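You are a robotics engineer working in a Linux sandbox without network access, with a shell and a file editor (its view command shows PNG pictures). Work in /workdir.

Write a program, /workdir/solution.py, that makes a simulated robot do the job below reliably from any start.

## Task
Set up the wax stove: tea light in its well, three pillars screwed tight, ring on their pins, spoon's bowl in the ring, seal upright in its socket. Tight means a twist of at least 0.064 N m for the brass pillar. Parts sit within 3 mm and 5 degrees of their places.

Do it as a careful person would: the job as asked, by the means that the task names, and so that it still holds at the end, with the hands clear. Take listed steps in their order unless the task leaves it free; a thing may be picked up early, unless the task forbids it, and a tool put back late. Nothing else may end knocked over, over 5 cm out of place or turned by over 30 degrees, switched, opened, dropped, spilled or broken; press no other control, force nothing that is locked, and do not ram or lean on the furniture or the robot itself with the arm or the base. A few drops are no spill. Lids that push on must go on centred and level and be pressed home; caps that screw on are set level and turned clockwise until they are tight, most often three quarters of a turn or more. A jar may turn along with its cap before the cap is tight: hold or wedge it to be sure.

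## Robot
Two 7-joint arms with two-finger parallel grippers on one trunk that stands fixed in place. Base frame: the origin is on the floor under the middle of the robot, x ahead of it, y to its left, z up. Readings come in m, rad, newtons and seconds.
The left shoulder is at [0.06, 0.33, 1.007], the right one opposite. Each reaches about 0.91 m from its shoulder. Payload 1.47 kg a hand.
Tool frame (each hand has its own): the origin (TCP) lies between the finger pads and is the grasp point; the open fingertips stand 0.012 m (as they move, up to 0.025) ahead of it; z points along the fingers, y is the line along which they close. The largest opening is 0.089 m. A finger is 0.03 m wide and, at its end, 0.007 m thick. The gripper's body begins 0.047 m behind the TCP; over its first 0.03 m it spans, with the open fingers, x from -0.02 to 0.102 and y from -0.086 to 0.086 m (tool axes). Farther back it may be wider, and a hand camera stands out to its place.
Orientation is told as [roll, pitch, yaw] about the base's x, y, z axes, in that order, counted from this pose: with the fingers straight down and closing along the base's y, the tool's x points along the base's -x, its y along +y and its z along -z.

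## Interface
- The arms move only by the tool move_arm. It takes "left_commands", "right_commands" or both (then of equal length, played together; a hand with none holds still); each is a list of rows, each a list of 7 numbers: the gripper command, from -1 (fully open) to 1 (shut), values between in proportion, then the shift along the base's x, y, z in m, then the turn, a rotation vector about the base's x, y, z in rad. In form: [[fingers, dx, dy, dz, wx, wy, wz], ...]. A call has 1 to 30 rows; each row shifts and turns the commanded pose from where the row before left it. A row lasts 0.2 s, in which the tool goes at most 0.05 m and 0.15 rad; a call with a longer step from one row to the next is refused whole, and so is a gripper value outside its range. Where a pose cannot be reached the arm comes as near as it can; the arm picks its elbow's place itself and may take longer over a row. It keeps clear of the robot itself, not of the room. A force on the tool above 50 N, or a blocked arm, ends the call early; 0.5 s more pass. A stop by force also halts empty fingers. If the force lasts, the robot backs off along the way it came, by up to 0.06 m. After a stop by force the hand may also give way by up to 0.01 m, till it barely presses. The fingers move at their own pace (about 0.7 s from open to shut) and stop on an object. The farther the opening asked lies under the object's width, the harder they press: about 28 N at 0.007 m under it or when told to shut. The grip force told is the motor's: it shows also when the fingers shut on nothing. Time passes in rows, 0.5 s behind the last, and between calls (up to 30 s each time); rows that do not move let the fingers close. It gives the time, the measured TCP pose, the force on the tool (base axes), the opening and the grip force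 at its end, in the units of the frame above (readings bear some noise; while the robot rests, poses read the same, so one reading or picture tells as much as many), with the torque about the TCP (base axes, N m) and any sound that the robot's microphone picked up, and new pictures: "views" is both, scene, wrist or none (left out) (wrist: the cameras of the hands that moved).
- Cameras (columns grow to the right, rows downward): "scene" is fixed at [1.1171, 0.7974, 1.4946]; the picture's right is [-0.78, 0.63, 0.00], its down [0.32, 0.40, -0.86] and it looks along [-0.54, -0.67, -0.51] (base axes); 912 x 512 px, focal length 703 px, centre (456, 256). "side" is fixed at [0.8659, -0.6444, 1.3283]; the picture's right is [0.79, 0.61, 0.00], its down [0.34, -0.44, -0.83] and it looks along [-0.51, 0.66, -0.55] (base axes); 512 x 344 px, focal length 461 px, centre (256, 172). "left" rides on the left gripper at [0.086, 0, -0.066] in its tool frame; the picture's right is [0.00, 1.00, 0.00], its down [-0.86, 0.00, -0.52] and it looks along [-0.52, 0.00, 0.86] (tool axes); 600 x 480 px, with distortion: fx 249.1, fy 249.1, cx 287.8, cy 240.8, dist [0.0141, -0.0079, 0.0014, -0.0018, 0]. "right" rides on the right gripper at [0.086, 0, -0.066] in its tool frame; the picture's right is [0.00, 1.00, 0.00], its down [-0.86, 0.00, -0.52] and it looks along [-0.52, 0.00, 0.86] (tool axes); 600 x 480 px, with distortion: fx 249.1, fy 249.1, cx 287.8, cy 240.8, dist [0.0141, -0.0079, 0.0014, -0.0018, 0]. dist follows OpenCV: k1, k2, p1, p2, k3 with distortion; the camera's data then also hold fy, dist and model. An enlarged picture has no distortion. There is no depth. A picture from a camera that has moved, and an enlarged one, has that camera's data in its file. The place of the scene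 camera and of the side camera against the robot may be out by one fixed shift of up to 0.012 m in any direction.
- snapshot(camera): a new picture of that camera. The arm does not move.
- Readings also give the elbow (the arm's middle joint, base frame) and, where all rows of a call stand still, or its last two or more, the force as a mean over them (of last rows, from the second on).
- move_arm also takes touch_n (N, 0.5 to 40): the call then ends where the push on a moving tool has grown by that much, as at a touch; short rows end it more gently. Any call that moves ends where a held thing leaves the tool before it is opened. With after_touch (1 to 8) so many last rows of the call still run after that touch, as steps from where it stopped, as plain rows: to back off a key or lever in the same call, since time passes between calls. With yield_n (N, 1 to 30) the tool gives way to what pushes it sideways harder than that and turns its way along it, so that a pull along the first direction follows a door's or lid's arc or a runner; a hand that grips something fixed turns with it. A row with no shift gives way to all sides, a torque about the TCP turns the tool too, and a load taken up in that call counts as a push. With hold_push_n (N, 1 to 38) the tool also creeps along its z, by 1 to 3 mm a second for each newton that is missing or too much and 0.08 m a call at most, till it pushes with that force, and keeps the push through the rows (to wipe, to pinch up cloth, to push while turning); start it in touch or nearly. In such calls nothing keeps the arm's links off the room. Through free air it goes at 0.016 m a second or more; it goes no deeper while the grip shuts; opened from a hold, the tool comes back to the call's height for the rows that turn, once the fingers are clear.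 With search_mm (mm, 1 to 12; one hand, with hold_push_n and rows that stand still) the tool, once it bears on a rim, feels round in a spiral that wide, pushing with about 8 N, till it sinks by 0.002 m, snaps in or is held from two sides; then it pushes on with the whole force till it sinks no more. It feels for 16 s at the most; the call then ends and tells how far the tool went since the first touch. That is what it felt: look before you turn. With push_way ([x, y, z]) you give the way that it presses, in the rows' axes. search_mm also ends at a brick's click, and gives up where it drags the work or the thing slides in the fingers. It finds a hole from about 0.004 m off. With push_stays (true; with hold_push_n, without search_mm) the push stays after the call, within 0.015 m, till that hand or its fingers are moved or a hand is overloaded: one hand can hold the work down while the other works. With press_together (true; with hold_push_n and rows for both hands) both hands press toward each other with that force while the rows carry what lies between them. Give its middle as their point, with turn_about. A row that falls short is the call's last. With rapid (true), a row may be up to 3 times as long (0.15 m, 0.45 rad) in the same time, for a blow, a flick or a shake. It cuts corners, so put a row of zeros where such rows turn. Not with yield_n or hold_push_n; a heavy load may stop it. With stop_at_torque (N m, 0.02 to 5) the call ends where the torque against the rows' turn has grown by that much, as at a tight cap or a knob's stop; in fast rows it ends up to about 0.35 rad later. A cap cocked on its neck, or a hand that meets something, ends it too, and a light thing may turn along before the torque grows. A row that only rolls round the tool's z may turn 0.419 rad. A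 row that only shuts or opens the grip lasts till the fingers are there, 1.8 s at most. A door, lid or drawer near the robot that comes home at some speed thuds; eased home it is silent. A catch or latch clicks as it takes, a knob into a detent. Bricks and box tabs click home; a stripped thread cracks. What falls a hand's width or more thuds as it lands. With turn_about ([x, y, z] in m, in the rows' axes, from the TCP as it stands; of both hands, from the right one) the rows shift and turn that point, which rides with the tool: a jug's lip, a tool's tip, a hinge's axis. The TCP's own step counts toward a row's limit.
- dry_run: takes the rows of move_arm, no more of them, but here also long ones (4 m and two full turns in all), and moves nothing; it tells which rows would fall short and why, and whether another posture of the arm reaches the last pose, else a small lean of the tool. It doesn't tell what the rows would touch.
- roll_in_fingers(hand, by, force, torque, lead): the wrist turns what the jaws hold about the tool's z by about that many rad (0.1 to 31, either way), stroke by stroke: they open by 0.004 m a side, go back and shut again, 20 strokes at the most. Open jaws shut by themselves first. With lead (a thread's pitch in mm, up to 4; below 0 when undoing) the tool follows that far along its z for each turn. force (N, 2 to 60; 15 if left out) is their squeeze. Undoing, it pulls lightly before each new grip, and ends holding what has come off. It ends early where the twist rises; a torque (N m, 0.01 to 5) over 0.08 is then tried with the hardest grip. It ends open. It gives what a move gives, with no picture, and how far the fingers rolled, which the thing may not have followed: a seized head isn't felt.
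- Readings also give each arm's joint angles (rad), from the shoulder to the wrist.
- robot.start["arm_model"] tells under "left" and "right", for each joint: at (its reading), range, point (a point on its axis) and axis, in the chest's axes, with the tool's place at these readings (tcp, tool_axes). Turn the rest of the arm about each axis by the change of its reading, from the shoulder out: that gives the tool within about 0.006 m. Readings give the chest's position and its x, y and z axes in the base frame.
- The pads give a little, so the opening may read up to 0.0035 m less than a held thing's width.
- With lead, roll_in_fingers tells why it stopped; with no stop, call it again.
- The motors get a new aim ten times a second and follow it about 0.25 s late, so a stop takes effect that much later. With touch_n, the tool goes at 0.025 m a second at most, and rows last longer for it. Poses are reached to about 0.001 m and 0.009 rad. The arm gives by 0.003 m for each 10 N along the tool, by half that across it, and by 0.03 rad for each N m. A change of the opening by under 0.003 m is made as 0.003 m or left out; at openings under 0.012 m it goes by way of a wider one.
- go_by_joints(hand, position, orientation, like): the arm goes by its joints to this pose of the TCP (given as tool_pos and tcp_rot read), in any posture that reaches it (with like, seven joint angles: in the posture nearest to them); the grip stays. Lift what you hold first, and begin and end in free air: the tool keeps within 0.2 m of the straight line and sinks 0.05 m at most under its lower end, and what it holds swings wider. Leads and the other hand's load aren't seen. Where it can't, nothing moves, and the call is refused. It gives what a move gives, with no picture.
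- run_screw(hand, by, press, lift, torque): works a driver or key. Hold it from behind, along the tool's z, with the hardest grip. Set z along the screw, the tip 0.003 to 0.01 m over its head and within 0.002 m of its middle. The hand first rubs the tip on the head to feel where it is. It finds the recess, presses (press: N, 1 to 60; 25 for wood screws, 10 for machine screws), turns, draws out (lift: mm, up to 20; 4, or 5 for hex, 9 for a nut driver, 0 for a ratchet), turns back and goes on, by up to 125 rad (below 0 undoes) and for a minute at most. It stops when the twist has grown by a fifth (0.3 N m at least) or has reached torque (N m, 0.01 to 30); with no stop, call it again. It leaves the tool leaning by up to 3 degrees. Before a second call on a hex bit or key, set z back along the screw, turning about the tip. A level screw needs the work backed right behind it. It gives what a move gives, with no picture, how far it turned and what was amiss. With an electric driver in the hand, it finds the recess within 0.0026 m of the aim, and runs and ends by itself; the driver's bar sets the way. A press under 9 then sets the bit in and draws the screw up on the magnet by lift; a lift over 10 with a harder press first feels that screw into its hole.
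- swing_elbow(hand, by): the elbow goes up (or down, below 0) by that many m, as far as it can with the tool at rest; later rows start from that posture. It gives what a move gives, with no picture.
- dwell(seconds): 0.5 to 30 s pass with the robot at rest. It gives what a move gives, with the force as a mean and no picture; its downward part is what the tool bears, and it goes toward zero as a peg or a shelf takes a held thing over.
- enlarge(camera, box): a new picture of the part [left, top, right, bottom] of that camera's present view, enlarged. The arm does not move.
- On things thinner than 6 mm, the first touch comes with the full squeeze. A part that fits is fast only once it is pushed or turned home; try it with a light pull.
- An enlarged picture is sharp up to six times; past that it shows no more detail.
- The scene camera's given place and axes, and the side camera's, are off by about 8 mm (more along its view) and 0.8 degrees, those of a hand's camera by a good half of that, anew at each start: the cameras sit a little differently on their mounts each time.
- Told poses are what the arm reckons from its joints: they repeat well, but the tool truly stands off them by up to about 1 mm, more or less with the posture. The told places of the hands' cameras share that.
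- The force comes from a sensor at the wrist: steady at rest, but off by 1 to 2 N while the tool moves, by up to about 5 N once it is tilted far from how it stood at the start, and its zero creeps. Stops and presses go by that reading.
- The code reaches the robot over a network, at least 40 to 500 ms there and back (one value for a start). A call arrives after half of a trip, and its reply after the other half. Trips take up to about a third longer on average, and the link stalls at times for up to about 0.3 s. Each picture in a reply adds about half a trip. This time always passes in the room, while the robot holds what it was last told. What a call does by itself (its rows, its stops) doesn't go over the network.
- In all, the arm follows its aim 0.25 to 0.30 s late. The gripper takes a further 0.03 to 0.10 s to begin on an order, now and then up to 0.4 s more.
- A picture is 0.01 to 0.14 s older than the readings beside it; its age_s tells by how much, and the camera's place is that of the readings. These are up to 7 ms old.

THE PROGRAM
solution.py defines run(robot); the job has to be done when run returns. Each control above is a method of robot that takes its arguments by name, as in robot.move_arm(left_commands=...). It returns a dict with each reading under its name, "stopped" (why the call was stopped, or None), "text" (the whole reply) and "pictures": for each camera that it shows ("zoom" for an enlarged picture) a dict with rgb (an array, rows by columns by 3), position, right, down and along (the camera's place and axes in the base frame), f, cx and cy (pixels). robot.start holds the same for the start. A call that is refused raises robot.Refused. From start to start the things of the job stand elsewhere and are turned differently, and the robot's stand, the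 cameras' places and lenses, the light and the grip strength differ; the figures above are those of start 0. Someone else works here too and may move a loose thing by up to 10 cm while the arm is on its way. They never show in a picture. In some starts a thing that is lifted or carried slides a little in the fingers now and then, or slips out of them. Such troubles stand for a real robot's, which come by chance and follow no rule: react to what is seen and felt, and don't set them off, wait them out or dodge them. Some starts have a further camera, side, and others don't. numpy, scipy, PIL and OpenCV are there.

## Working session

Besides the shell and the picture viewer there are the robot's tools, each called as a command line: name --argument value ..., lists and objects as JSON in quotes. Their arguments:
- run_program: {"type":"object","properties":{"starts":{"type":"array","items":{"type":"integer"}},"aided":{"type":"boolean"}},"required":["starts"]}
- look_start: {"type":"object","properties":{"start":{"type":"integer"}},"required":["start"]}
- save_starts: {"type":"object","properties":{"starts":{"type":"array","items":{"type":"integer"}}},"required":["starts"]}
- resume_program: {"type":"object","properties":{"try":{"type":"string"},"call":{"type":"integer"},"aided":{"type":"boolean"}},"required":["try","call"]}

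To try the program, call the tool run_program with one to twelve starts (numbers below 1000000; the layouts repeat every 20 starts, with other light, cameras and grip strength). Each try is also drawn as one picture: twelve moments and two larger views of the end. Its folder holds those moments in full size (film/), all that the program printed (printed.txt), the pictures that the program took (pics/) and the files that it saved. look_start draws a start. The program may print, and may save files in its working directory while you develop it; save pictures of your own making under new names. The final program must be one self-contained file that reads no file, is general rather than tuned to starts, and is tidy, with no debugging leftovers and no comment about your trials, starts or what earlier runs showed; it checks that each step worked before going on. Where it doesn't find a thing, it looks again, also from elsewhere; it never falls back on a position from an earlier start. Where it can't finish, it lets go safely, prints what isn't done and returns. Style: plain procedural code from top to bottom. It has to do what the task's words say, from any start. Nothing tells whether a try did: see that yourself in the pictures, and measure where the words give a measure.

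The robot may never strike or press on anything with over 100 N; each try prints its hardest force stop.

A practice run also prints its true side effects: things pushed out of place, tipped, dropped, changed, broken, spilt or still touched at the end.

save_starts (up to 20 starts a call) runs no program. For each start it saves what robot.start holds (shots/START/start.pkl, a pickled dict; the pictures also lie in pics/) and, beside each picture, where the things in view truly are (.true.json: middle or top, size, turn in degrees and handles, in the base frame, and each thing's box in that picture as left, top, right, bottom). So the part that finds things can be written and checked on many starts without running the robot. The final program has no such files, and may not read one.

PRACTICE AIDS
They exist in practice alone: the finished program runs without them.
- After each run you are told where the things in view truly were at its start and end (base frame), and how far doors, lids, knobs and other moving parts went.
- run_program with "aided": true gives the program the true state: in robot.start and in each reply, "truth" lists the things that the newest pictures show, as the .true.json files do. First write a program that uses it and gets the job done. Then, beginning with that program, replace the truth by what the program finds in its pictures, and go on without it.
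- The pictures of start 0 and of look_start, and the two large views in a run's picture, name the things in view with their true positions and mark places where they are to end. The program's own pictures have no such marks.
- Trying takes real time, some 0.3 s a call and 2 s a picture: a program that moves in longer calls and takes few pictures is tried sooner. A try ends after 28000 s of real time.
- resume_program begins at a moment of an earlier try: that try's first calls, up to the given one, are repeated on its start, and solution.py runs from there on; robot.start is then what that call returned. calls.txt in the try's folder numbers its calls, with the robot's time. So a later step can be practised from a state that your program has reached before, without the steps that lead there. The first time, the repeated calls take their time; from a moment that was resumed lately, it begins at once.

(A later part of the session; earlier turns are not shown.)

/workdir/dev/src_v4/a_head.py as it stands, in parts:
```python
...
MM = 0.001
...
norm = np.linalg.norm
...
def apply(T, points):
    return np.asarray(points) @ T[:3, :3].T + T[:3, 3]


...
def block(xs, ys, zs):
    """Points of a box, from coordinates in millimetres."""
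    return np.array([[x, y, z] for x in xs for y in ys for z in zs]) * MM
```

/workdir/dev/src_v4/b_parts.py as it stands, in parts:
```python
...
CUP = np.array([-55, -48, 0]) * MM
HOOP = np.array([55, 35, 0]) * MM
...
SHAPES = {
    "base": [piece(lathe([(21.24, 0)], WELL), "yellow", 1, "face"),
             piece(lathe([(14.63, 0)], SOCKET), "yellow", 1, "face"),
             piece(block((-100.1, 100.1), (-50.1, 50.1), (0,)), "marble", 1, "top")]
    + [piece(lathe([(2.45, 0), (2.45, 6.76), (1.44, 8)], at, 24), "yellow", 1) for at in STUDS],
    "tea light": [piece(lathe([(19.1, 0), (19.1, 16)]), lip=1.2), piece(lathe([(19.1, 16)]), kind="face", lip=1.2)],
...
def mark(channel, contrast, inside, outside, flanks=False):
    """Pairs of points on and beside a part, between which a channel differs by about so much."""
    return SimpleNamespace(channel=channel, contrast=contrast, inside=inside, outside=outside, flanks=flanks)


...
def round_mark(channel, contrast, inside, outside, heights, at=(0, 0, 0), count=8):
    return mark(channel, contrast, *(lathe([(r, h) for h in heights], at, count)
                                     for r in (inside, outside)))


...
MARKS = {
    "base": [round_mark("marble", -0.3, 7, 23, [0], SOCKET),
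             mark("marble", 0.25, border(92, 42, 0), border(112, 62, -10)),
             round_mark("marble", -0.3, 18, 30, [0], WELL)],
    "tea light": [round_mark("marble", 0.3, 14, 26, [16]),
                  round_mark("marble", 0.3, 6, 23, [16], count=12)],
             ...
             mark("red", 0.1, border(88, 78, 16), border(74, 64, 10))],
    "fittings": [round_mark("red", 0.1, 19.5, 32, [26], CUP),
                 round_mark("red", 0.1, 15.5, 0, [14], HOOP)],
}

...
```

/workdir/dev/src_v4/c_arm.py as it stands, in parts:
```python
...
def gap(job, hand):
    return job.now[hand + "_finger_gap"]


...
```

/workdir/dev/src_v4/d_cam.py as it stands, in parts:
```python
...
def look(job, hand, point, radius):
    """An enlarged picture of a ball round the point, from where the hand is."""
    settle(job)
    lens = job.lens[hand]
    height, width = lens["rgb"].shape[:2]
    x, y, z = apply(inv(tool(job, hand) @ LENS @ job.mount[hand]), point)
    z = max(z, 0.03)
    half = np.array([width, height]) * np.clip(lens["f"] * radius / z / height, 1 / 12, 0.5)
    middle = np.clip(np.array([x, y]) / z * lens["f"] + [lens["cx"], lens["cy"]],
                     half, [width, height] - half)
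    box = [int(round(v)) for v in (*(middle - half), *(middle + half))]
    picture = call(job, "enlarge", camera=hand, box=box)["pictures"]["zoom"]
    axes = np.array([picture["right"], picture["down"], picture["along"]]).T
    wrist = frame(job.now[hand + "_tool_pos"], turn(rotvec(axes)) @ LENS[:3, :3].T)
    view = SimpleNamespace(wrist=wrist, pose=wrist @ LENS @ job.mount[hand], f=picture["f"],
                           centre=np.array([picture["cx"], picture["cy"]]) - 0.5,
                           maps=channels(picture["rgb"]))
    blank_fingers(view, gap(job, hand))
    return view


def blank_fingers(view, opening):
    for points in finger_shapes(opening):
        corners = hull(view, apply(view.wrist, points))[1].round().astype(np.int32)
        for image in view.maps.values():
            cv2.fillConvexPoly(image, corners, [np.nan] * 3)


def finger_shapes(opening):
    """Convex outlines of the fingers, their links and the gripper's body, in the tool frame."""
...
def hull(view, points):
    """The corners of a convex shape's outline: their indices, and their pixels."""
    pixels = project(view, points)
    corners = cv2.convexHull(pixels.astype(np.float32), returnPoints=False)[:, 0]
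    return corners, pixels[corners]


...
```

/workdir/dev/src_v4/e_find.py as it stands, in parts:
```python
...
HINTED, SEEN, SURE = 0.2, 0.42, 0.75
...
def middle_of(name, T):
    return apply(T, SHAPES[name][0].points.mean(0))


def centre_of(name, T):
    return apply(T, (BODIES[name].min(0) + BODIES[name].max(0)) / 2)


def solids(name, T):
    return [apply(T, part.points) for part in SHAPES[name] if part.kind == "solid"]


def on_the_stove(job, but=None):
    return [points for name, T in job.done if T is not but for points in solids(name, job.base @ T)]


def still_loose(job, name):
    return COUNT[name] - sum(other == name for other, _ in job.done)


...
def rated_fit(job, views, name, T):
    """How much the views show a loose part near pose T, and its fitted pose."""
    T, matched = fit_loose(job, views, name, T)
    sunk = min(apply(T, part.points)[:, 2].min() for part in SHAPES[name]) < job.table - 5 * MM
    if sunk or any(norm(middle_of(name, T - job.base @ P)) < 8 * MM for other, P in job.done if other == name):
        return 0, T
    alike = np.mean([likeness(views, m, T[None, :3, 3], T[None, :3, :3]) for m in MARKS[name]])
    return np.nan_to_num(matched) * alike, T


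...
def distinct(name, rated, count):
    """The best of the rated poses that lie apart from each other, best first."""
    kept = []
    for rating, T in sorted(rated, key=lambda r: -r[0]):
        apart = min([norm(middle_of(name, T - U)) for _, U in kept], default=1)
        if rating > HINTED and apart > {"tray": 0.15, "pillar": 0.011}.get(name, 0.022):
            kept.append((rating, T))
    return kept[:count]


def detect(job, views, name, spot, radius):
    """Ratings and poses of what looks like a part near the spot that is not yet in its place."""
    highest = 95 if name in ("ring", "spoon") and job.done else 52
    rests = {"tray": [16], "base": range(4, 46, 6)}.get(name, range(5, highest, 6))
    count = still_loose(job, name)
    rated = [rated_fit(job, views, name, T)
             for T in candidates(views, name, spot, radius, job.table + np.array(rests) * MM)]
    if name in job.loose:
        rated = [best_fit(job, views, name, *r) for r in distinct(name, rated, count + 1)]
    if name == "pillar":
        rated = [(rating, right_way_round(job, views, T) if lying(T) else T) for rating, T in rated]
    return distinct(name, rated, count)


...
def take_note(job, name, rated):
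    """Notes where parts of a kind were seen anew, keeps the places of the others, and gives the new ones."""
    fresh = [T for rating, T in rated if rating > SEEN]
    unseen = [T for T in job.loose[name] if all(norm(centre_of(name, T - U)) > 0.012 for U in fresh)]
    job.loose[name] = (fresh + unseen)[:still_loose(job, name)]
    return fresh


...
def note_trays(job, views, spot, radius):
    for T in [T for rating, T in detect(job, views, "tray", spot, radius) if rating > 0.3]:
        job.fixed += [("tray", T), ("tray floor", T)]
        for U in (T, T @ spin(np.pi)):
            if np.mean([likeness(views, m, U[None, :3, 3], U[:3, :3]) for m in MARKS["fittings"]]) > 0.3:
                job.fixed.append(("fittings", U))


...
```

```bash
cd /workdir; cat src/f_plan.py src/g_steps.py
```

```text
# ---------------------------------------------------------------- choosing a hand and a grip

TOO_COSTLY = 40


def obstacles(job, near, leave_out=None):
    """Rows for the points of the things round a place: x, y, z and the margin to keep from them."""
    things = [(name, T, 1 if name == "tray floor" else 2) for name, T in job.fixed]
    things += [("slab", job.base, 1), ("studs", job.base, 2)]
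    things += [(name, job.base @ T, 3) for name, T in job.done]
    things += [(name, T, 7) for name, poses in job.loose.items() for T in poses if T is not leave_out]
    rows = np.vstack([with_margin(apply(T, BODIES[name]), margin) for name, T, margin in things]
                     + [with_margin(points, 2) for points in job.felt])
    return rows[norm(rows[:, :2] - near[:2], axis=1) < 0.08 + 2 * (rows[:, 2] - job.table).clip(0.01)]


def with_margin(points, margin):
    return np.c_[points, np.full(len(points), margin * MM)]


def crowding(T, opening, rows, floor):
    """A cost that grows as the hand at pose T comes near to the floor or the obstacles."""
    lowest = apply(T, hand_corners(opening))[:, 2].min()
    rows = rows[rows[:, 2] + 5 * rows[:, 3] > lowest]
    local = apply(inv(T), rows[:, :3])
    local[:, 1] = abs(local[:, 1])
    away = np.min([norm(local - local.clip(low, high), axis=1) for low, high in hand_boxes(opening)], 0)
    nearness = (rows[:, 3] / away.clip(0.1 * MM)).max(initial=0)
    return 2 * nearness ** 2 + 2 * (MM / max(lowest - floor, 0.1 * MM)) ** 2


def awkwardness(job, hand, T):
    lean, twist = lean_and_twist(job, hand, T)
    spare = FULL_STRETCH - stretch(job, hand, T)
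    if spare < 0 or not 0.4 < twist < 5.9 or norm(lean) > 1.15:
        return np.inf
    return 3 * norm(lean) + 0.08 * (twist - np.pi) ** 2 + 2 * max(0, 1 - spare / 0.025) ** 2


def approaches(way, T):
    """The axes from which the tool may come at a hold on a part at pose T, each with a cost."""
    if way.along is None:
        return [(turn(swing(Z, T[:3, 2])) @ turn(yaw * Z), 0) for yaw in circle(36)]
    return [(turn(yaw * Z) @ turn(roll * X), 8 * abs(roll))
            for yaw in heading(T[:3, :3] @ way.along) + circle(2) for roll in (0, -0.25, 0.25)]


def grips(job, name, T):
    """All ways to take the part at pose T, each with its cost apart from the arm's."""
    others, own = obstacles(job, centre_of(name, T), T), with_margin(apply(T, BODIES[name]), 1.5)
    bottom = own[:, 2].min()
    floor = max(job.table, bottom) if bottom < job.table + 4 * MM else job.table
    for way in (HOLDS_LYING if lying(T) else HOLDS).get(name, []):
        for (axes, extra), lean, beyond in product(approaches(way, T), way.leans, way.beyonds):
            point = np.array([-way.aside if lean > 0 else way.aside, 0, fingertip(way.width) - beyond])
            pose = frame(apply(T, way.point), axes @ turn(lean * Y) @ DOWN) @ frame(-point)
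            held = inv(pose) @ T
            cost, opening = min((crowding(pose, opening, others, floor) + crowding(pose, opening, own, 0), opening)
                                for opening in np.minimum(way.width + np.array([14, 9, 5]) * MM, OPEN))
            cost += crowding(pose, way.width, others, floor) + way.cost + extra + 2 * (1 - beyond / way.beyonds[0])
            if name == "spoon" and held[0, 3] < 0:
                cost += 3  # the fingers would hide the bowl from the camera
            if cost < TOO_COSTLY:
                yield SimpleNamespace(name=name, held=held, point=point, width=way.width, drop=way.drop,
                                      opening=opening, cost=cost, source=T)


def turns_of(name):
    """The turns about its upright axis in which a part may sit in its place."""
    if name == "spoon":
        return np.linspace(0.9, 2 * np.pi - 0.9, 27)  # the handle leaves the socket free
    return circle(3 if name == "ring" else 36)


def best_seat(job, hand, grip, places):
    """The cheapest of the places, in the base's frame, for a part in this grip; and its cost."""
    rows, options = obstacles(job, apply(job.base, places[0][:3, 3]), grip.source), []
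    for place, angle in product(places, turns_of(grip.name)):
        seat = place @ spin(angle)
        pose = raised(job.base @ seat @ inv(grip.held), 3 * grip.drop)
        cost = awkwardness(job, hand, pose) + (1 + np.cos(angle) if grip.name == "spoon" else 0)
        options.append((cost, seat, pose))
    best = np.inf, None
    for cost, seat, pose in sorted(options, key=lambda option: option[0]):
        if cost < best[0]:
            cost += max(crowding(pose, opening, rows, job.table)
                        for opening in (grip.width, let_go_opening(grip)))
            best = min(best, (cost, seat), key=lambda option: option[0])
    return best


def let_go_opening(grip):
    return min(grip.width + 10 * MM, OPEN)


def within_reach(job, hand, grip, seat):
    """Asks the robot whether the arm can make the whole way."""
    take, put = grip.source @ inv(grip.held), job.base @ seat @ inv(grip.held)
    points = np.vstack([hand_corners(grip.width), apply(grip.held, BODIES[grip.name])])
    over_take, over_put = overhead(job, hand, take, points), overhead(job, hand, put, points)
    poses, twist = [tool(job, hand)], twist_now(job, hand)
    for goal in (over_take, take, over_take, over_put, put):
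        poses += path(job, hand, poses[-1], goal, (twist, np.pi), 0.3, 1.0)[1:]
        twist = np.pi
    try:
        reply = call(job, "dry_run", **{hand + "_commands": rows_along(job, hand, poses)})
    except job.robot.Refused:
        return False
    return "fall short" not in reply["text"]


def best_plans(job, hand, choices, places):
    """The few cheapest ways for one hand to bring a part to a place: cost, hand, grip and seat."""
    options = [(grip.cost + awkwardness(job, hand, grip.source @ inv(grip.held)) + (hand in job.parked), grip)
               for grip in choices]
    plans = []
    for cost, grip in sorted(options, key=lambda option: option[0]):
        if cost > TOO_COSTLY or len(plans) >= 8 and cost + 1.5 > min(p[0] for p in plans):
            break
        seat_cost, seat = best_seat(job, hand, grip, places)
        if cost + seat_cost < TOO_COSTLY:
            plans.append((cost + seat_cost, hand, grip, seat))
    return sorted(plans, key=lambda p: p[0])[:8]


def plan(job, name, poses, places):
    """The hand, grip and seat by which one of the parts at these poses is best brought to a place."""
    choices = [grip for T in poses for grip in grips(job, name, T)]
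    plans = [p for hand in SIDE for p in best_plans(job, hand, choices, places)]
    for _, hand, grip, seat in sorted(plans, key=lambda p: p[0]):
        take_turn(job, hand)
        if within_reach(job, hand, grip, seat):
            return hand, grip, seat
    return None


def plan_to_turn(job, name, T):
    """A plan to lay a part down where it lies, but turned another way."""
    pivot, rows = frame(centre_of(name, T)), obstacles(job, centre_of(name, T), T)
    around = KDTree(rows[rows[:, 2] > apply(T, BODIES[name])[:, 2].min() + 3 * MM, :3])
    for angle in circle(4)[1:]:
        U = pivot @ spin(angle) @ inv(pivot) @ T
        if around.query(apply(U, BODIES[name]))[0].min() > 4 * MM:
            chosen = plan(job, name, [T], [inv(job.base) @ U])
            if chosen:
                return chosen
    return None


def way_out(job, name, T):
    """The short level shift that frees a part best from what stands round it."""
    body, rows = apply(T, BODIES[name]), obstacles(job, centre_of(name, T), T)
    around = KDTree(rows[rows[:, 2] > body[:, 2].min() + 3 * MM, :2])

    def room(shift):
        gaps = [around.query((body + share * shift)[:, :2])[0].min() for share in (0.25, 0.5, 0.75, 1)]
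        return np.minimum(gaps, 0.015).sum() - 0.1 * norm(T[:3, 3] + shift - job.base[:3, 3])

    return max((polar(0.02, a) for a in circle(24)), key=room)


def press_on(job, name, T):
    """The hand and pose in which shut fingers best bear on the top of a part."""
    body, rows = apply(T, BODIES[name]), obstacles(job, centre_of(name, T), T)
    top = middle_of(name, T)
    top[2] = body[norm((body - top)[:, :2], axis=1) < 0.02, 2].max()
    asides = {"spoon": [0], "ring": [0.024]}.get(name, [0, 0.011])
    poses = [frame(top, turn(yaw * Z) @ DOWN) @ frame([aside, 0, -fingertip(0)])
             for aside, yaw in product(asides, circle(24))]
    cost, hand, pose = min(((crowding(P, 0, rows, job.table) + awkwardness(job, h, P), h, P)
                            for h, P in product(SIDE, poses)), key=lambda option: option[0])
    return (hand, pose) if cost < TOO_COSTLY else None
# ---------------------------------------------------------------- the steps

ENTRY = {"tea light": WELL_DEPTH, "pillar": STUD_HEIGHT, "ring": 6.1 * MM, "spoon": 13.1 * MM,
         "seal": SOCKET_DEPTH}
THREAD = 2.3 * MM
RESTS = [frame(np.array(at) * MM) for at in ((15, 28, 0), (15, -28, 0), (82, 30, 0), (82, -30, 0))]
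FINE = (3, 2, 1, 0.6, 0.5)


def look_again(job, hand, name, T, views):
    """Checks that a loose part is still at pose T, and gives its pose from all views of it."""
    view = look(job, hand, centre_of(name, T), SIGHT[name])
    found, matched = fit_loose(job, [view], name, T, FINE)
    if matched < 0.45 or norm(centre_of(name, found) - centre_of(name, T)) > 5 * MM:
        raise Setback(f"the {name} is not where it was seen")
    views.append(view)
    return fit_loose(job, views, name, T, FINE)[0]


def pick_up(job, hand, grip, views):
    name, pose = grip.name, grip.source @ inv(grip.held)
    travel(job, hand, pose)
    set_fingers(job, hand, grip.opening)
    T = look_again(job, hand, name, grip.source, views)
    pose[:3, 3] = apply(T @ inv(grip.held), grip.point) - pose[:3, :3] @ grip.point
    above = frame(0.02 * unit(Z - pose[2, 1] * pose[:3, 1])) @ pose
    if move(job, hand, above, 0.01, touch_n=3) or move(job, hand, pose, 0.01, touch_n=3):
        settle(job)
        pose, short = raised(tool(job, hand), 1.5 * MM), tool(job, hand)[2, 3] - pose[2, 3]
        if short > MM:
            tips = hand_boxes(grip.opening)[0].T / MM
            tips = block(np.linspace(*tips[0], 7), np.r_[tips[1], -tips[1]], tips[2, 1:])
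            job.felt.append(apply(tool(job, hand), tips))
            raise Setback(f"the fingers met something beside the {name}")
        move(job, hand, pose)
    trim(job, hand, pose, grip.point, 0.6 * MM)
    T = look_again(job, hand, name, T, views)
    set_fingers(job, hand, 0)
    settle(job)
    if not -4 * MM < gap(job, hand) - grip.width < 2.5 * MM:
        set_fingers(job, hand, grip.opening)
        raise Setback(f"the fingers did not close on the {name} alone")
    job.loose[name] = [U for U in job.loose[name] if U is not grip.source]
    if name == "pillar" and standing(name, T) and T[2, 3] < job.table + SLAB_HEIGHT / 2:
        job.fixed.append(("peg", T))
    held = inv(tool(job, hand)) @ T
    grip.held = grip.taken = frame(-apply(held @ inv(grip.held), grip.point) * Y) @ held
    grip.source, job.load[hand] = T, grip
    move(job, hand, raised(tool(job, hand), 15 * MM), 0.005)


def drag_clear(job, name, T, views):
    """Draws a part that is hemmed in a little aside, with shut fingers on its top."""
    chosen = press_on(job, name, T)
    if chosen is None:
        return
    hand, pose = chosen
    take_turn(job, hand)
    travel(job, hand, pose)
    look_again(job, hand, name, T, views)
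    set_fingers(job, hand, 0)
    if move(job, hand, raised(pose, 8 * MM), 0.01, touch_n=3):
        raise Setback(f"the fingers met something over the {name}")
    trim(job, hand, raised(pose, 8 * MM), np.zeros(3), 0.6 * MM)
    if move(job, hand, raised(pose, -8 * MM), 0.002, touch_n=3):
        move(job, hand, frame(way_out(job, name, T)) @ tool(job, hand), 0.003, hold_push_n=4)


def fit_load(view, grip):
    """The pose of a held part: about as it was taken, or else as little slid as the view allows."""
    across = view.wrist[:3, 1]
    level = unit(np.cross(Z, across))
    basis = frame(apply(view.wrist, grip.point), np.c_[level, across, np.cross(level, across)])
    spread = [0.0004, 0.0005, 0.004, 0.15 if grip.name == "spoon" else 0.01,
              0.02 if grip.name == "tea light" else 0.2, 0.01]
    before, best = inv(basis) @ view.wrist @ grip.taken, (0.3, view.wrist @ grip.held)
    for angle, shift in product((0, -0.15, 0.15, -0.3, 0.3, -0.5, 0.5), (0, 3, 6, 9, 12, 15, 18, -3, -6)):
        if best[0] < 0.9 - abs(angle):
            guess = basis @ nudge(np.r_[shift * MM * Z, angle * Y]) @ before
            T, matched = fit([view], SHAPES[grip.name], guess, spread, FINE, basis)
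            slide = inv(basis) @ T @ inv(before)
            rating = matched - norm(rotvec(slide[:3, :3])) - 5 * norm(slide[:3, 3])
            if matched > 0.55 and rating > best[0]:
                best = rating, T
    return best[1]


def measure_load(job, hand):
    """Finds how the part sits in the fingers now; tells whether it has slid."""
    grip = job.load[hand]
    settle(job)
    view = look(job, hand, centre_of(grip.name, tool(job, hand) @ grip.held), 1.2 * SIGHT[grip.name])
    grip.held = inv(view.wrist) @ fit_load(view, grip)
    slid = norm(apply(grip.held - grip.taken, BODIES[grip.name]), axis=1).max() > 3 * MM
    if slid:
        grip.taken = grip.held
    return slid


def measure_base(job, hand, views):
    """Finds the base anew in the views; false if they show that it is not where it was."""
    load = job.load[hand]
    hidden = on_the_stove(job) + (solids(load.name, views[0].wrist @ load.held) if load else [])
    spread = [0.003, 0.003, 0.0007, 0.002, 0.002, 0.02]
    T, matched = fit(views, SHAPES["base"], job.base, spread, (5,) + FINE, hidden=hidden, least=25)
    if matched < 0.45:
        return False
    job.base = T
    return True


def carry_over(job, hand, seat):
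    """Brings the load over its seat, and checks there that it and the base are as they were."""
    grip = job.load[hand]
    for _ in range(4):
        take_turn(job, hand)
        travel(job, hand, job.base @ seat @ inv(grip.held))
        slid = measure_load(job, hand)
        there = measure_base(job, hand, [look(job, hand, job.base[:3, 3], 0.11)])
        if there and not slid:
            return seat
        if not there:
            find_base(job, OTHER[hand])
        cost, seat = best_seat(job, hand, grip, [seat @ spin(-heading(seat[:3, 0]))])
        if cost > 2 * TOO_COSTLY:
            break
    raise Setback(f"the {grip.name} could not be brought over its place")


def lower_into(job, hand, seat, entry, rest):
    """Lowers the load into a seat that is entry deep; tells whether it bears there, rest high."""
    grip = job.load[hand]
    slack = max(0.5 * (entry - rest), 2 * MM)

    def aim(height):
        return job.base @ frame(height * Z) @ seat @ inv(grip.held)

    def is_down(lowest):
        settle(job)
        x, y, z = (inv(job.base @ seat) @ tool(job, hand) @ grip.held)[:3, 3]
        return lowest < z - rest < slack and np.hypot(x, y) < 7 * MM

    for attempt in range(3):
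        if move(job, hand, aim(entry + 8 * MM), 0.01, touch_n=3):
            move(job, hand, raised(tool(job, hand), 8 * MM))
        measure_load(job, hand)
        if not measure_base(job, hand, [look(job, hand, apply(job.base, seat[:3, 3] / 2), 0.085)]):
            return False
        move(job, hand, aim(entry + 4 * MM), 0.01, touch_n=3)
        trim(job, hand, aim(entry + 4 * MM), grip.held[:3, 3], 0.5 * MM)
        if move(job, hand, raised(tool(job, hand), rest - entry - 9 * MM), 0.002, touch_n=3):
            if is_down(-6 * MM):
                return True
            if entry and grip.name != "spoon":
                play(job, hand, [[job.grip[hand], 0, 0, 0, 0, 0, 0]] * 3, hold_push_n=5,
                     search_mm=3 + attempt, push_way=(-job.base[:3, 2]).tolist())
        measure_load(job, hand)  # a part may give way in the fingers before its seat is felt
        if is_down(-3 * MM):
            return True
        move(job, hand, raised(tool(job, hand), entry - rest))
    return False


def let_go(job, hand):
    grip, job.load[hand] = job.load[hand], None
    job.loose[grip.name].insert(0, tool(job, hand) @ grip.held)
    set_fingers(job, hand, let_go_opening(grip))


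def put_back(job, hand):
    """Sets the load down where it was taken from."""
    grip = job.load[hand]
    take_turn(job, hand)
    pose = grip.source @ inv(grip.held)
    travel(job, hand, pose)
    move(job, hand, raised(pose, -5 * MM), 0.005, touch_n=3)
    let_go(job, hand)


def screw_pose(job, hand, seat):
    foot = job.base @ seat
    return posed(job, hand, apply(foot, (SCREW_HOLD + THREAD) * Z), np.pi, swing(Z, foot[:3, 2]))


def reach_for_screwing(job, seat):
    """Brings a hand's open fingers round the pillar that stands on a stud; gives that hand."""
    cost, hand = min((awkwardness(job, h, screw_pose(job, h, seat)) + (h in job.parked), h) for h in SIDE)
    if cost == np.inf:
        raise Unfinished("neither arm reaches a pillar's stud from above")
    take_turn(job, hand)
    travel(job, hand, screw_pose(job, hand, seat))
    set_fingers(job, hand, 0.026)
    if not measure_base(job, hand, [look(job, hand, apply(job.base, seat[:3, 3]), 0.08)]):
        find_base(job, hand)
        raise Setback("the base is not where it was seen")
    if move(job, hand, screw_pose(job, hand, seat), 0.01, touch_n=3):
        raise Setback("the fingers met something beside the pillar")
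    trim(job, hand, screw_pose(job, hand, seat), np.zeros(3), 0.6 * MM)
    return hand


def screw_tight(job, hand):
    """Turns the pillar between the fingers clockwise, till it stands a twist well over the one asked."""
    for _ in range(2):
        reply = call(job, "roll_in_fingers", hand=hand, by=22, force=15, torque=0.085, lead=0.8)
        tight = "twist" in (reply["stopped"] or "")
        if tight:
            call(job, "roll_in_fingers", hand=hand, by=0.5, force=15, torque=0.1)
            break
    set_fingers(job, hand, 0.026)
    if not tight:
        raise Setback("the pillar did not come tight")


def sits_in(T, seat, within):
    off = inv(seat) @ T
    return max(norm(off[:2, 3]), abs(off[2, 3])) < within and angle_between(off[:3, 2], Z) < np.radians(4)


def misplaced(job, views):
    """Those of the parts put on the stove that the views show not to sit in their places."""
    for name, seat in job.done:
        newest = seat is job.done[-1][1]
        if name == "pillar" and not newest:
            continue  # it is screwed fast
        T, matched = fit(views, SHAPES[name], job.base @ seat, [0.003] * 3 + [0.05] * 2 + [0.2],
                         FINE, hidden=on_the_stove(job, but=seat), least=25)
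        if matched < 0.35 or newest and not (matched > 0 and sits_in(T, job.base @ seat, 2 * MM)):
            yield name, seat


def inspect(job):
    """Looks at the stove from several sides. What does not sit in its place counts as loose again."""
    hand, wrong = min(SIDE, key=lambda h: h in job.parked), job.done
    for twists in ((1.2, 2.9), (2.2, 4.2), (0.6, 3.6)):
        views = two_views(job, hand, apply(job.base, 0.02 * Z), 0.1, twists)
        if not measure_base(job, hand, views):
            find_base(job, hand)
            continue
        wrong = [(name, seat) for name, seat in misplaced(job, views) if any(seat is T for _, T in wrong)]
        if not wrong:
            job.checked = True
            return
    for name, seat in wrong:
        job.loose[name].insert(0, job.base @ seat)
    job.done = [(name, seat) for name, seat in job.done if not any(seat is T for _, T in wrong)]
    job.checked = True
    raise Setback("not seen in place: " + ", ".join(name for name, _ in wrong))


def carry_to(job, name, views, poses, places):
    """Takes one of the parts at these poses and lowers it into a place; gives the hand and the seat."""
    chosen = plan(job, name, poses, places)
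    direct = chosen is not None
    if not direct and name in ("pillar", "seal"):
        chosen = plan(job, name, poses, RESTS) or plan_to_turn(job, name, poses[0])
    if chosen is None or job.setbacks % 3 == 2 and chosen[1].cost > 10:
        job.felt.clear()
        if not standing(name, poses[0]):
            drag_clear(job, name, poses[0], views)
        raise Setback(f"no good way was found to take the {name} as it lay")
    hand, grip, seat = chosen
    pick_up(job, hand, grip, views)
    entry, rest = (ENTRY[name], THREAD if name == "pillar" else grip.drop) if direct else (0, 0)
    for _ in range(2):
        seat = carry_over(job, hand, seat)
        if lower_into(job, hand, seat, entry, rest):
            if direct:
                return hand, seat
            let_go(job, hand)
            raise Setback(f"the {name} was set down on the way, to be taken anew")
    raise Setback(f"the {name} did not go down into its place")


def bring(job, name, places):
    """One go at taking a loose part to one of the places on the base, and making it fast."""
    views, poses = find(job, name)
    within = (4.5 if name == "pillar" else 2) * MM
    there = [(T, P) for T, P in product(poses, places) if sits_in(T, job.base @ P, within)]
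    if there:
        T, seat = there[0]
        hand, seat = nearer_hand(T[:3, 3]), seat @ spin(heading((inv(job.base) @ T)[:3, 0]))
        job.loose[name].sort(key=lambda U: U is not T)
    else:
        hand, seat = carry_to(job, name, views, poses, places)
        let_go(job, hand)
    if name == "pillar":
        now, wanted = tool(job, hand), screw_pose(job, hand, seat)
        if norm(now[:3, 3] - wanted[:3, 3]) > 2.5 * MM or angle_between(now[:3, 2], wanted[:3, 2]) > 0.035:
            hand = reach_for_screwing(job, seat)
        screw_tight(job, hand)
    job.loose[name].pop(0)
    job.done.append((name, seat))
    job.checked = False


def free_hands(job):
    """Sets down what the hands hold, and lifts them clear."""
    for hand in sorted(SIDE, key=lambda h: h in job.parked):
        try:
            if job.load[hand]:
                put_back(job, hand)
            rise(job, hand)
        except Setback as setback:
            print("Setback:", setback)


STEPS = [("tea light", [frame(WELL - WELL_DEPTH * Z)]),
         ("pillar", [frame(at) for at in STUDS]),
         ("ring", [frame(WELL + PILLAR_HEIGHT * Z)]),
         ("spoon", [frame(WELL + (PILLAR_HEIGHT + RING_HEIGHT) * Z)]),
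         ("seal", [frame(SOCKET - SOCKET_DEPTH * Z)])]


def steps_left(job):
    """The parts that are not all in their places, in order, each with its free places."""
    free = [(name, [P for P in places if all(norm(T[:3, 3] - P[:3, 3]) > MM for _, T in job.done)])
            for name, places in STEPS]
    return [(name, places) for name, places in free if places]


def assemble(job):
    """Does the steps in their order, checks the stove after each, and begins one again after a setback."""
    most_done = 0
    while job.setbacks < 10:
        try:
            free_hands(job)
            if not job.checked:
                inspect(job)
            if not steps_left(job):
                return
            if len(job.done) > most_done:
                most_done, job.setbacks = len(job.done), 0
            bring(job, *steps_left(job)[0])
        except Setback as setback:
            print("Setback:", setback)
            job.setbacks += 1
            if not still_loose(job, "ring"):
                job.checked = False  # what only rests on the pins is easily knocked off
    raise Unfinished("one step failed too often")


def new_job(robot):
    """What is known as the work goes on."""
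    start = robot.start
    chest = np.array(start["chest position"])
    return SimpleNamespace(
        robot=robot, now=start, settled=False, lens=start["pictures"], parked=set(), setbacks=0,
        shoulder={h: chest + start["arm_model"][h]["point"][0] for h in SIDE},
        grip={h: -1.0 for h in SIDE}, load={h: None for h in SIDE}, mount={h: np.eye(4) for h in SIDE},
        table=0.76,  # a first guess at its height, till the base has been measured
        base=None, fixed=[], felt=[], loose={name: [] for name, _ in STEPS}, done=[], checked=True)


def run(robot):
    job = new_job(robot)
    try:
        get_bearings(job)
        assemble(job)
        for hand in sorted(SIDE, key=lambda h: h in job.parked):
            park(job, hand)
        print("The wax stove is set up.")
    except (Unfinished, Setback, robot.Refused) as trouble:
        print(f"Stopped: {trouble}. Not done:", ", ".join(name for name, _ in steps_left(job)))
        free_hands(job)
```

```bash
cd /workdir; cat dev/hook.py dev/res.py dev/drop.py dev/b3.py dev/lib.py; cat /tmp/p.py; ls runs | tail -30
```

```text
# ---- DEV HOOKS
import pickle as _pk, time as _time, os as _os, builtins as _bi
np.set_printoptions(suppress=True, linewidth=200, precision=2)
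_J = []
def say(*a):
    with open('dbg.txt', 'a') as f:
        _bi.print('%6.1f' % _J[0].now['t'] if _J else '', *a, file=f)
def print(*a):
    say('PRINT', *a); _bi.print(*a)
def show(T):
    return '%s ax %s yaw %.1f' % (np.round(T[:3, 3] * 1e3, 1), np.round(np.degrees(np.arcsin(T[:2, 2].clip(-1, 1))), 1), np.degrees(np.arctan2(T[1, 0], T[0, 0])))
_call, _look, _fit, _plan, _bring, _detect, _cal, _ml, _mb, _new = call, look, fit, plan, bring, detect, calibrate, measure_load, measure_base, new_job
_n = [0]; _last = [None]; _quiet = [0]
_TN = {'base': 'marble stove base', 'tea light': 'tea light', 'pillar': 'brass pillar', 'ring': 'brass ring', 'spoon': 'melting spoon', 'seal': 'wax seal'}
_MID = {k: np.array(v) for k, v in {'base': [0, 0, -7], 'tea light': [0, 0, 8], 'pillar': [0, 0, 28.5], 'ring': [0, 0, 3.5], 'spoon': [42.5, 0, -1.8], 'seal': [0, 0, 42]}.items()}
def _true(r, name, T):
    L = r.get('truth') or []
    L = [t for t in (L['things'] if isinstance(L, dict) else L) if t['name'] == _TN.get(name) and 'centre' in t]
    return min(L, key=lambda t: norm(apply(T, _MID[name] * MM) - t['centre'])) if L else None
def _err(name, T):
    t = _true(_last[0], name, T)
    return 'ERR %s t%s' % (((apply(T, _MID[name] * MM) - t['centre']) * 1e3).round(1), t.get('tilt')) if t else ''
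def call(job, control, **k):
    if not _J: _J.append(job)
    _n[0] += 1
    r = _call(job, control, **k); _last[0] = r
    if 'truth' in r:
        for h in SIDE:
            g = job.load[h]
            if g and h + '_tool_pos' in r and control != 'enlarge':
                t = _true(r, g.name, (tool(job, h) @ g.held))
                if t:
                    c = apply(inv(tool(job, h)), t['centre']) * 1e3
                    if getattr(g, '_c', None) is None or norm(c - g._c) > 1.8:
                        say('      TRUE in hand', g.name, c.round(1), 'est', (apply(g.held, _MID[g.name] * MM) * 1e3).round(1), 'tilt', t.get('tilt'), 'z', t['centre'][2], 'call', _n[0]); g._c = c
    if control == 'dry_run':
        if 'fall short' in r['text']: say('#%d' % _n[0], 'dry', r['text'][:200].replace('\n', ' '))
    elif control not in ('enlarge', 'dwell'):
        h = k.get('hand') or ('left' if 'left_commands' in k else 'right')
        opt = ' '.join('%s=%s' % (a, b) for a, b in k.items() if not a.endswith('_commands') and a not in ('hand', 'push_way'))
        extra = [l for l in r['text'].split('\n') if not l.startswith(('left_', 'right_', 'chest', 't:', 'stopped', 'left joints', 'right joints'))]
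        say('#%d' % _n[0], control if control != 'move_arm' else 'mv%d' % len(k[h + '_commands']), h[0], opt, np.array(r[h + '_tool_pos']) * 1e3, 'F', r[h + '_contact_force'], 'gap %.1f' % (1e3 * r[h + '_finger_gap']), 'j7 ' + ','.join('%.1f' % r[h + '_joint angles'][i] for i in (0, 2, 4, 6)), (r['stopped'] or '').replace('the force on the tool changed by as much as was asked; the commanded pose now lies on the row', 'TOUCH').replace('stopped in ', '')[:110].split("'s line")[0], *extra)
    return r
def look(job, hand, point, radius):
    v = _look(job, hand, point, radius); v.n = _n[0]
    d = {k: x for k, x in vars(v).items() if k != 'maps'}; d['gap'] = gap(job, hand); d['hand'] = hand; d['truth'] = _last[0].get('truth')
    d['file'] = sorted(f for f in _os.listdir('pics') if f.endswith('.png'))[-1] if _os.path.isdir('pics') else None
    d['jpg'] = cv2.imencode('.jpg', _last[0]['pictures']['zoom']['rgb'], [1, 98, cv2.IMWRITE_JPEG_SAMPLING_FACTOR, cv2.IMWRITE_JPEG_SAMPLING_FACTOR_444])[1]
    with open('views.pkl', 'ab') as f: _pk.dump(d, f)
    return v
def fit(views, shape, T, spread, reaches, basis=None, hidden=(), **k):
    out, q = _fit(views, shape, T, spread, reaches, basis, hidden, **k)
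    name = ([k for k in SHAPES if SHAPES[k][0] is shape[0]] + ['?'])[0]
    if not _quiet[0]:
      with open('fits.pkl', 'ab') as f: _pk.dump(dict(views=[getattr(v, 'n', -1) for v in views], name=name, T0=T, T=out, q=q, spread=spread, reaches=reaches, basis=basis, hidden=[h.astype('f4') for h in hidden], kind=_quiet[0]), f)
    if not _quiet[0]: say('   fit', name, [getattr(v, 'n', -1) for v in views], show(out), 'q %.2f' % q, 'moved', np.round((out[:3, 3] - T[:3, 3]) * 1e3, 1), _err(name, out))
    elif _quiet[0] == 'detect': _qs.append(q)
    return out, q
_qs = []
def detect(job, views, name, spot, radius):
    _quiet[0] = 'detect'; del _qs[:]; t = _time.process_time()
    out = _detect(job, views, name, spot, radius); _quiet[0] = 0
    say('   detect', name, [v.n for v in views], '%.1fs' % (_time.process_time() - t), ' | '.join('r%.2f ' % r + show(T) + ' ' + _err(name, T) for r, T in out))
    return out
def calibrate(job, hand):
    _quiet[0] = 'detect'; del _qs[:]
    ok = _cal(job, hand); _quiet[0] = 0
    say('CAL', hand, ok, np.array(_qs[1::2]), show(job.mount[hand]), 'base', show(job.base), 'table %.4f' % job.table); return ok
def plan(job, name, poses, places):
    t = _time.process_time(); out = _plan(job, name, poses, places)
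    if out:
        h, g, seat = out; a, b = g.source @ inv(g.held), job.base @ seat @ inv(g.held)
        say('PLAN', name, h, '%.1fs cost %.1f open %.0f' % (_time.process_time() - t, g.cost, g.opening * 1e3), 'held', show(g.held), 'seat', show(seat), *['lean %.2f tw %.2f st %.3f' % (norm(lean_and_twist(job, h, P)[0]), lean_and_twist(job, h, P)[1], stretch(job, h, P)) for P in (a, b)])
    return out
def measure_load(job, hand):
    b = job.load[hand].held; _quiet[0] = 'detect'; del _qs[:]; s = _ml(job, hand); _quiet[0] = 0
    say('   load [%d]' % _n[0], show(job.load[hand].held), 'moved', ((job.load[hand].held - b)[:3, 3] * 1e3).round(1), 'q %.2f max %.2f n %d' % (_qs[0], np.nan_to_num(_qs).max(), len(_qs)), 'SLID' if s else '', _err(job.load[hand].name, tool(job, hand) @ job.load[hand].held)); return s
def bring(job, name, places):
    say('BRING', name, 'after call', _n[0])
    with open('states.pkl', 'ab') as f: _pk.dump((_n[0], {k: v for k, v in vars(job).items() if k not in ('robot', 'now', 'lens')}, {h: {k: v for k, v in job.lens[h].items()} for h in SIDE} if not _os.path.getsize('states.pkl') else None), f)
    return _bring(job, name, places)
def new_job(robot):
    L = []
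    _RUN, _CALL = _RES[int(_os.getcwd().split('start')[-1].split('_')[0].split('/')[0])]
    with open('/workdir/runs/%s/states.pkl' % _RUN, 'rb') as f:
        while True:
            try: L.append(_pk.load(f))
            except EOFError: break
    st = [s for s in L if s[0] == _CALL][0]
    job = SimpleNamespace(robot=robot, now=robot.start, lens=L[0][2], **st[1]); _n[0] = _CALL
    job.settled = False; job.checked = True; _J.append(job); settle(job)
    return job
def get_bearings(job): pass

# ---- DEV: injected drops
_rng = [None]; _dropped = {}; _armed = [None]
_call1, _carry = call, carry_over
def carry_over(job, hand, seat):
    if _rng[0] is None: _rng[0] = np.random.default_rng(int(abs(job.base[0, 3] * 1e7)) % 100000)
    name = job.load[hand].name; key = (name, len(job.done))
    if key not in _dropped:
        _dropped[key] = 1
        if _rng[0].random() < _P.get(name, 0): _armed[0] = _rng[0].random()
    try: return _carry(job, hand, seat)
    finally: _armed[0] = None
def call(job, control, **k):
    h = 'left' if 'left_commands' in k else 'right'
    if _armed[0] is not None and control == 'move_arm' and job.load[h]:
        rows = k[h + '_commands']; up = abs(rows[0][3]) > 2 * np.hypot(*rows[0][1:3])
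        u = _armed[0] / 0.2 if up else (_armed[0] - 0.2) / 0.8
        if u < 1:
            _armed[0] = None; i = int(max(u, 0) * len(rows)); g = job.load[h]
            op = float(np.clip(1 - 2 * (g.width + 0.006) / OPEN, -1, 1))
            rows = [list(r) for r in rows[:i + 3]]
            for r in rows[i:]: r[0] = op
            say('DROP', g.name, 'up' if up else 'travel', '%.2f' % u)
            k[h + '_commands'] = rows; _call1(job, control, **k)
            r = _call1(job, control, **{h + '_commands': [[1.0, 0, 0, 0, 0, 0, 0]]})
            return r
    return _call1(job, control, **k)
_find1 = find
def find(job, name):
    out = _find1(job, name)
    say('FOUND', name, [(t['centre'], t.get('tilt')) for t in (_last[0].get('truth') or []) if t['name'] == _TN[name] and 'centre' in t])
    return out
# b3.py names [patch.py]: detect on the cached cases
exec(open('dev/bench.py').read().split("if __name__")[0])
if len(sys.argv)>2: exec(open(sys.argv[2]).read())
import multiprocessing as mp
cv2.setNumThreads(1)
C=[c for c in pickle.load(open('dev/cases.pkl','rb')) if c[2] in sys.argv[1].split(',')]
def one(i):
    run,ns,name,job,ds,spot,radius,T,near=C[i]; views=[mkview(d) for d in ds]
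    t0=time.process_time(); F=detect(job,views,name,spot,radius); dt=time.process_time()-t0; o=[]
    for t in near:
        if inview(views,np.array(t['centre'])):
            e,r,U=min([(norm(apply(U,MID[name])-t['centre'])*1e3,r,U) for r,U in F],key=lambda x:x[0],default=(99,0,np.eye(4)))
            o.append((name,'T',r if e<15 else 0,e,run,ns,t['tilt'],round(np.degrees(angle_between(U[:3,2],Z))),radius,dt))
    for r,U in F:
        e=min([norm(apply(U,MID[name])-t['centre'])*1e3 for t in T],default=99)
        if e>15: o.append((name,'F',r,e,run,ns,0,round(np.degrees(angle_between(U[:3,2],Z))),radius,dt))
    return o
with mp.Pool(2) as p: L=[x for o in p.map(one,range(len(C)),1) for x in o]
f=lambda x:'   %s r %.2f e %.1f %s %s tilt %s/%s rad %s'%x[1:9]
for n in sorted({x[0] for x in L}):
    T=[x for x in L if x[:2]==(n,'T')]; F=sorted([x for x in L if x[:2]==(n,'F')],key=lambda x:-x[2])
    print(n,len(T),'rating pct 5/10/25/50',np.percentile([x[2] for x in T],[5,10,25,50]).round(2),'err pct 50/75/90',np.percentile([x[3] for x in T],[50,75,90]).round(1),'time %.1f'%np.mean([x[9] for x in T]),'false',len(F))
    for x in sorted([x for x in T if x[2]<.45 or x[3]>2.8 or abs(x[6]-x[7])>6],key=lambda x:-x[2])[:12]: print(f(x))
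    for x in F[:4]: print(f(x))
import sys,pickle,glob,os
sys.path.insert(0,'/workdir/dev')
for _f in sorted(glob.glob('/workdir/src/[a-y]_*.py')): exec(compile(open(_f).read(),_f,'exec'))
from truth import load as truth
from mont import mont
np.set_printoptions(suppress=True,linewidth=200,precision=2)
def records(f):
    out=[]
    with open(f,'rb') as h:
        while True:
            try: out.append(pickle.load(h))
            except EOFError: return out
def mkview(d):
    v=SimpleNamespace(**d); v.rgb=cv2.imdecode(d['jpg'],1); v.maps=channels(v.rgb); blank_fingers(v,v.gap); return v
def views_of(run,ns=None): return [mkview(d) for d in records(run+'/views.pkl') if ns is None or d['n'] in ns]
def show(T): return '%s ax %s yaw %.1f'%(T[:3,3]*1e3,np.degrees(T[:2,2]),np.degrees(np.arctan2(T[1,0],T[0,0])))
def overlay(v,name,T,reach=1.5,hidden=(),size=400,channel=None,pad=1.35,shape=None):
    shape=shape or SHAPES[name]
    P=project(v,apply(T,np.vstack([p.points for p in shape]))); c=(P.min(0)+P.max(0))/2; k=size/(np.ptp(P,axis=0).max()*pad)
    src=v.rgb
    if channel:
        m=v.maps[channel]; lo,hi=np.nanpercentile(m,[.2,99.9]); src=np.dstack([(np.nan_to_num((m-lo)/(hi-lo)).clip(0,1)*255).astype(np.uint8)]*3)
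    im=cv2.warpAffine(src,np.array([[k,0,size/2-k*c[0]],[0,k,size/2-k*c[1]]]),(size,size),flags=cv2.INTER_CUBIC)
    f=lambda p:tuple(np.round(((p-c)*k+size/2)*16).astype(int).tolist())
    for part,spots,normals in visible_outlines(v,shape,T,list(hidden)):
        off,found,shown=find_edges(v,part,spots,normals,reach*MM)[:3]
        px=project(v,spots); sc=v.f/np.median(apply(inv(v.pose),spots)[:,2])
        for p,n,o,fo,sh in zip(px,normals,off,found,shown):
            cv2.circle(im,f(p),18,(0,255,0) if sh else (0,0,255),-1,cv2.LINE_AA,4)
            if fo: cv2.circle(im,f(p+n*o*sc),18,(255,0,255),-1,cv2.LINE_AA,4)
    cv2.putText(im,str(v.n),(3,12),0,.45,(255,255,0)); return im
_P = {'tea light': .7, 'pillar': .4, 'ring': .8, 'spoon': .9, 'seal': 1}
015_start58
015_start61
015_start62
015_start65
015_start66
016_start100
016_start101
016_start102
016_start103
016_start104
016_start105
016_start106
016_start107
017_start102
018_start103
019_start102
020_start100
021_start100
022_start101
023_start105
024_start107
025_start58
026_start108
026_start109
026_start110
026_start111
026_start112
026_start113
026_start118
026_start119
```

```bash
cd /workdir; python3 - <<'E'
import re
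def sub(f,a,b):
    s=open(f).read(); assert s.count(a)==1,(f,a,s.count(a)); open(f,'w').write(s.replace(a,b))
sub('src/b_parts.py','''    "fittings": [round_mark("red", 0.1, 19.5, 32, [26], CUP),
                 round_mark("red", 0.1, 15.5, 0, [14], HOOP)],
''','''    "fittings": [round_mark("red", 0.1, 19.5, 32, [26], CUP, 12),
                 round_mark("light", 0.3, 19.5, 10, [26], CUP, 12),
                 round_mark("red", 0.1, 15.8, 27, [14], HOOP, 12),
                 mark("red", 0.1, block((-18, -18), (-55, -41), [26]), block((-26, -8), (-55, -41), [26]))],
''')
sub('src/e_find.py','for m in MARKS["fittings"]]) > 0.3:','for m in MARKS["fittings"]]) > 0.5:')
sub('src/e_find.py','"tray", spot, radius) if rating > 0.3]','"tray", spot, radius) if rating > 0.35]')
sub('src/d_cam.py','''    blank_fingers(view, gap(job, hand))
    return view


def blank_fingers(view, opening):
    for points in finger_shapes(opening):
        corners = hull(view, apply(view.wrist, points))[1].round().astype(np.int32)
        for image in view.maps.values():
            cv2.fillConvexPoly(image, corners, [np.nan] * 3)
''','''    return blanked(view, [apply(wrist, points) for points in finger_shapes(gap(job, hand))])


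def blanked(view, shapes, margin=0):
    """A copy of the view that shows nothing of these convex shapes, nor of so many pixels round them."""
    maps = {channel: image.copy() for channel, image in view.maps.items()}
    for points, image in product(shapes, maps.values()):
        corners = hull(view, points)[1].round().astype(np.int32)
        cv2.fillConvexPoly(image, corners, [np.nan] * 3)
        cv2.polylines(image, [corners], True, [np.nan] * 3, 1 + 2 * margin)
    return SimpleNamespace(**{**vars(view), "maps": maps})
''')
sub('src/e_find.py','''    count = still_loose(job, name)
    rated = [rated_fit''','''    count = still_loose(job, name)
    if name in ("pillar", "seal"):
        views = [blanked(view, on_the_stove(job), 1) for view in views]  # brass there looks too much like them
    rated = [rated_fit''')
sub('src/e_find.py','''    sunk = min(apply(T, part.points)[:, 2].min() for part in SHAPES[name]) < job.table - 5 * MM
    if sunk or any(norm(middle_of(name, T - job.base @ P)) < 8 * MM for other, P in job.done if other == name):
        return 0, T
''','''    if min(apply(T, part.points)[:, 2].min() for part in SHAPES[name]) < job.table - 5 * MM:
        return 0, T
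''')
sub('src/e_find.py','''def solids(name, T):''','''def apart(name, T, U):
    return norm(middle_of(name, T) - middle_of(name, U))


def solids(name, T):''')
sub('src/e_find.py','''        apart = min([norm(middle_of(name, T - U)) for _, U in kept], default=1)
        if rating > HINTED and apart > {"tray": 0.15, "pillar": 0.011}.get(name, 0.022):
''','''        if rating > HINTED and all(apart(name, T, U) > least for _, U in kept):
''')
sub('src/e_find.py','''    kept = []
    for rating, T in sorted(rated''','''    kept, least = [], {"tray": 0.15, "pillar": 0.011}.get(name, 0.022)
    for rating, T in sorted(rated''')
sub('src/e_find.py','all(norm(centre_of(name, T - U)) > 0.012 for U in fresh)','all(apart(name, T, U) > 0.012 for U in fresh)')
sub('dev/lib.py','blank_fingers(v,v.gap); return v','return blanked(v,[apply(v.wrist,p) for p in finger_shapes(v.gap)])')
E
cat dev/bench.py; time python3 dev/b3.py seal,pillar
```

```text
# bench.py names runs... : replays detect on logged view pairs
exec(open('dev/lib.py').read())
import re,time
TN={'base':'marble stove base','tea light':'tea light','pillar':'brass pillar','ring':'brass ring','spoon':'melting spoon','seal':'wax seal'}
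MID={k:np.array(v)*MM for k,v in {'base':[0,0,-7],'tea light':[0,0,8],'pillar':[0,0,28.5],'ring':[0,0,3.5],'spoon':[42.5,0,-1.8],'seal':[0,0,42]}.items()}
def pairs(run):
    out={}
    for l in open(run+'/dbg.txt'):
        m=re.search(r'detect (tea light|pillar|ring|spoon|seal) \[(\d+), (\d+)\]',l)
        if m: out.setdefault((int(m[2]),int(m[3])),[]).append(m[1])
    return out
def spot_of(views,z):
    P=[]
    for v in views:
        d=v.pose[:3,:3]@np.r_[(np.array([300,240])-v.centre)/v.f,1]; P.append(v.pose[:3,3]+d*(z-v.pose[2,3])/d[2])
    return np.mean(P,0)
def inview(views,c):
    return all(np.isfinite(sample(v.maps['light'],project(v,c+np.array([[[0,0,0],[.02,0,0],[-.02,0,0],[0,.02,0],[0,-.02,0]]])))).all() for v in views)
def cases(run,names):
    S=records(run+'/states.pkl'); R={d['n']:d for d in records(run+'/views.pkl')}
    for ns,nm in pairs(run).items():
        nm=[n for n in nm if n in names]
        if not nm: continue
        st=([S[0]]+[s for s in S if s[0]<=ns[0]])[-1]; job=SimpleNamespace(**st[1])
        views=[mkview(R[n]) for n in ns]
        yield ns,job,views,nm
if __name__=='__main__':
    names=sys.argv[1].split(','); tot={}
    for run in sys.argv[2:]:
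        for ns,job,views,nm in cases(run,names):
            spot=spot_of(views,job.table+.02); radius=.05 if views[0].f>700 else .16 if norm(views[0].pose[:3,3]-spot)<.33 else .22
            tr=(views[0].truth or [])+(views[1].truth or [])
            for name in nm:
                T={tuple(t['centre']):t for t in tr if t['name']==TN[name] and 'centre' in t}.values()
                T=[t for t in T if all(norm(apply(job.base@P,MID[name])-t['centre'])>.006 for n,P in job.done if n==name)]
                t0=time.time(); found=detect(job,views,name,spot,radius); dt=time.time()-t0
                c=tot.setdefault(name,[0,0,0,0,0]); c[3]+=dt; c[4]+=1
                for U in found:
                    if not any(norm(apply(U,MID[name])-t['centre'])<.008 for t in T): c[2]+=1; print(run[5:],ns,name,'FALSE',show(U),[(t['centre'],t['tilt']) for t in T][:1])
                for t in T:
                    if abs(np.array(t['centre'])-spot)[:2].max()<radius-.03 and inview(views,np.array(t['centre'])):
                        c[0]+=1
                        if not any(norm(apply(U,MID[name])-t['centre'])<.008 for U in found): c[1]+=1; print(run[5:],ns,name,'MISS',t['centre'],t['tilt'])
    print({k:'%d in view, %d missed, %d false, %.1fs'%(v[0],v[1],v[2],v[3]/v[4]) for k,v in tot.items()})
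pillar 57 rating pct 5/10/25/50 [0.53 0.59 0.75 0.88] err pct 50/75/90 [0.9 1.2 1.5] time 2.2 false 3
   T r 0.38 e 0.9 015_start58 (306, 309) tilt 0/0 rad 0.16
   F r 0.32 e 25.7 016_start100 (170, 173) tilt 0/74 rad 0.16
   F r 0.26 e 191.9 015_start51 (53, 56) tilt 0/52 rad 0.16
   F r 0.24 e 566.6 015_start51 (25, 28) tilt 0/124 rad 0.22
seal 19 rating pct 5/10/25/50 [0.45 0.46 0.54 0.71] err pct 50/75/90 [1.  1.4 1.7] time 3.2 false 6
   T r 0.41 e 1.0 016_start100 (502, 505) tilt 91/92 rad 0.22
   F r 0.34 e 739.0 015_start55 (47, 50) tilt 0/91 rad 0.22
   F r 0.33 e 801.7 015_start65 (47, 50) tilt 0/102 rad 0.22
   F r 0.32 e 801.0 016_start105 (47, 50) tilt 0/90 rad 0.22
   F r 0.28 e 805.4 015_start62 (47, 50) tilt 0/90 rad 0.22
real	1m37.424s
user	2m57.316s
sys	0m12.351s
```

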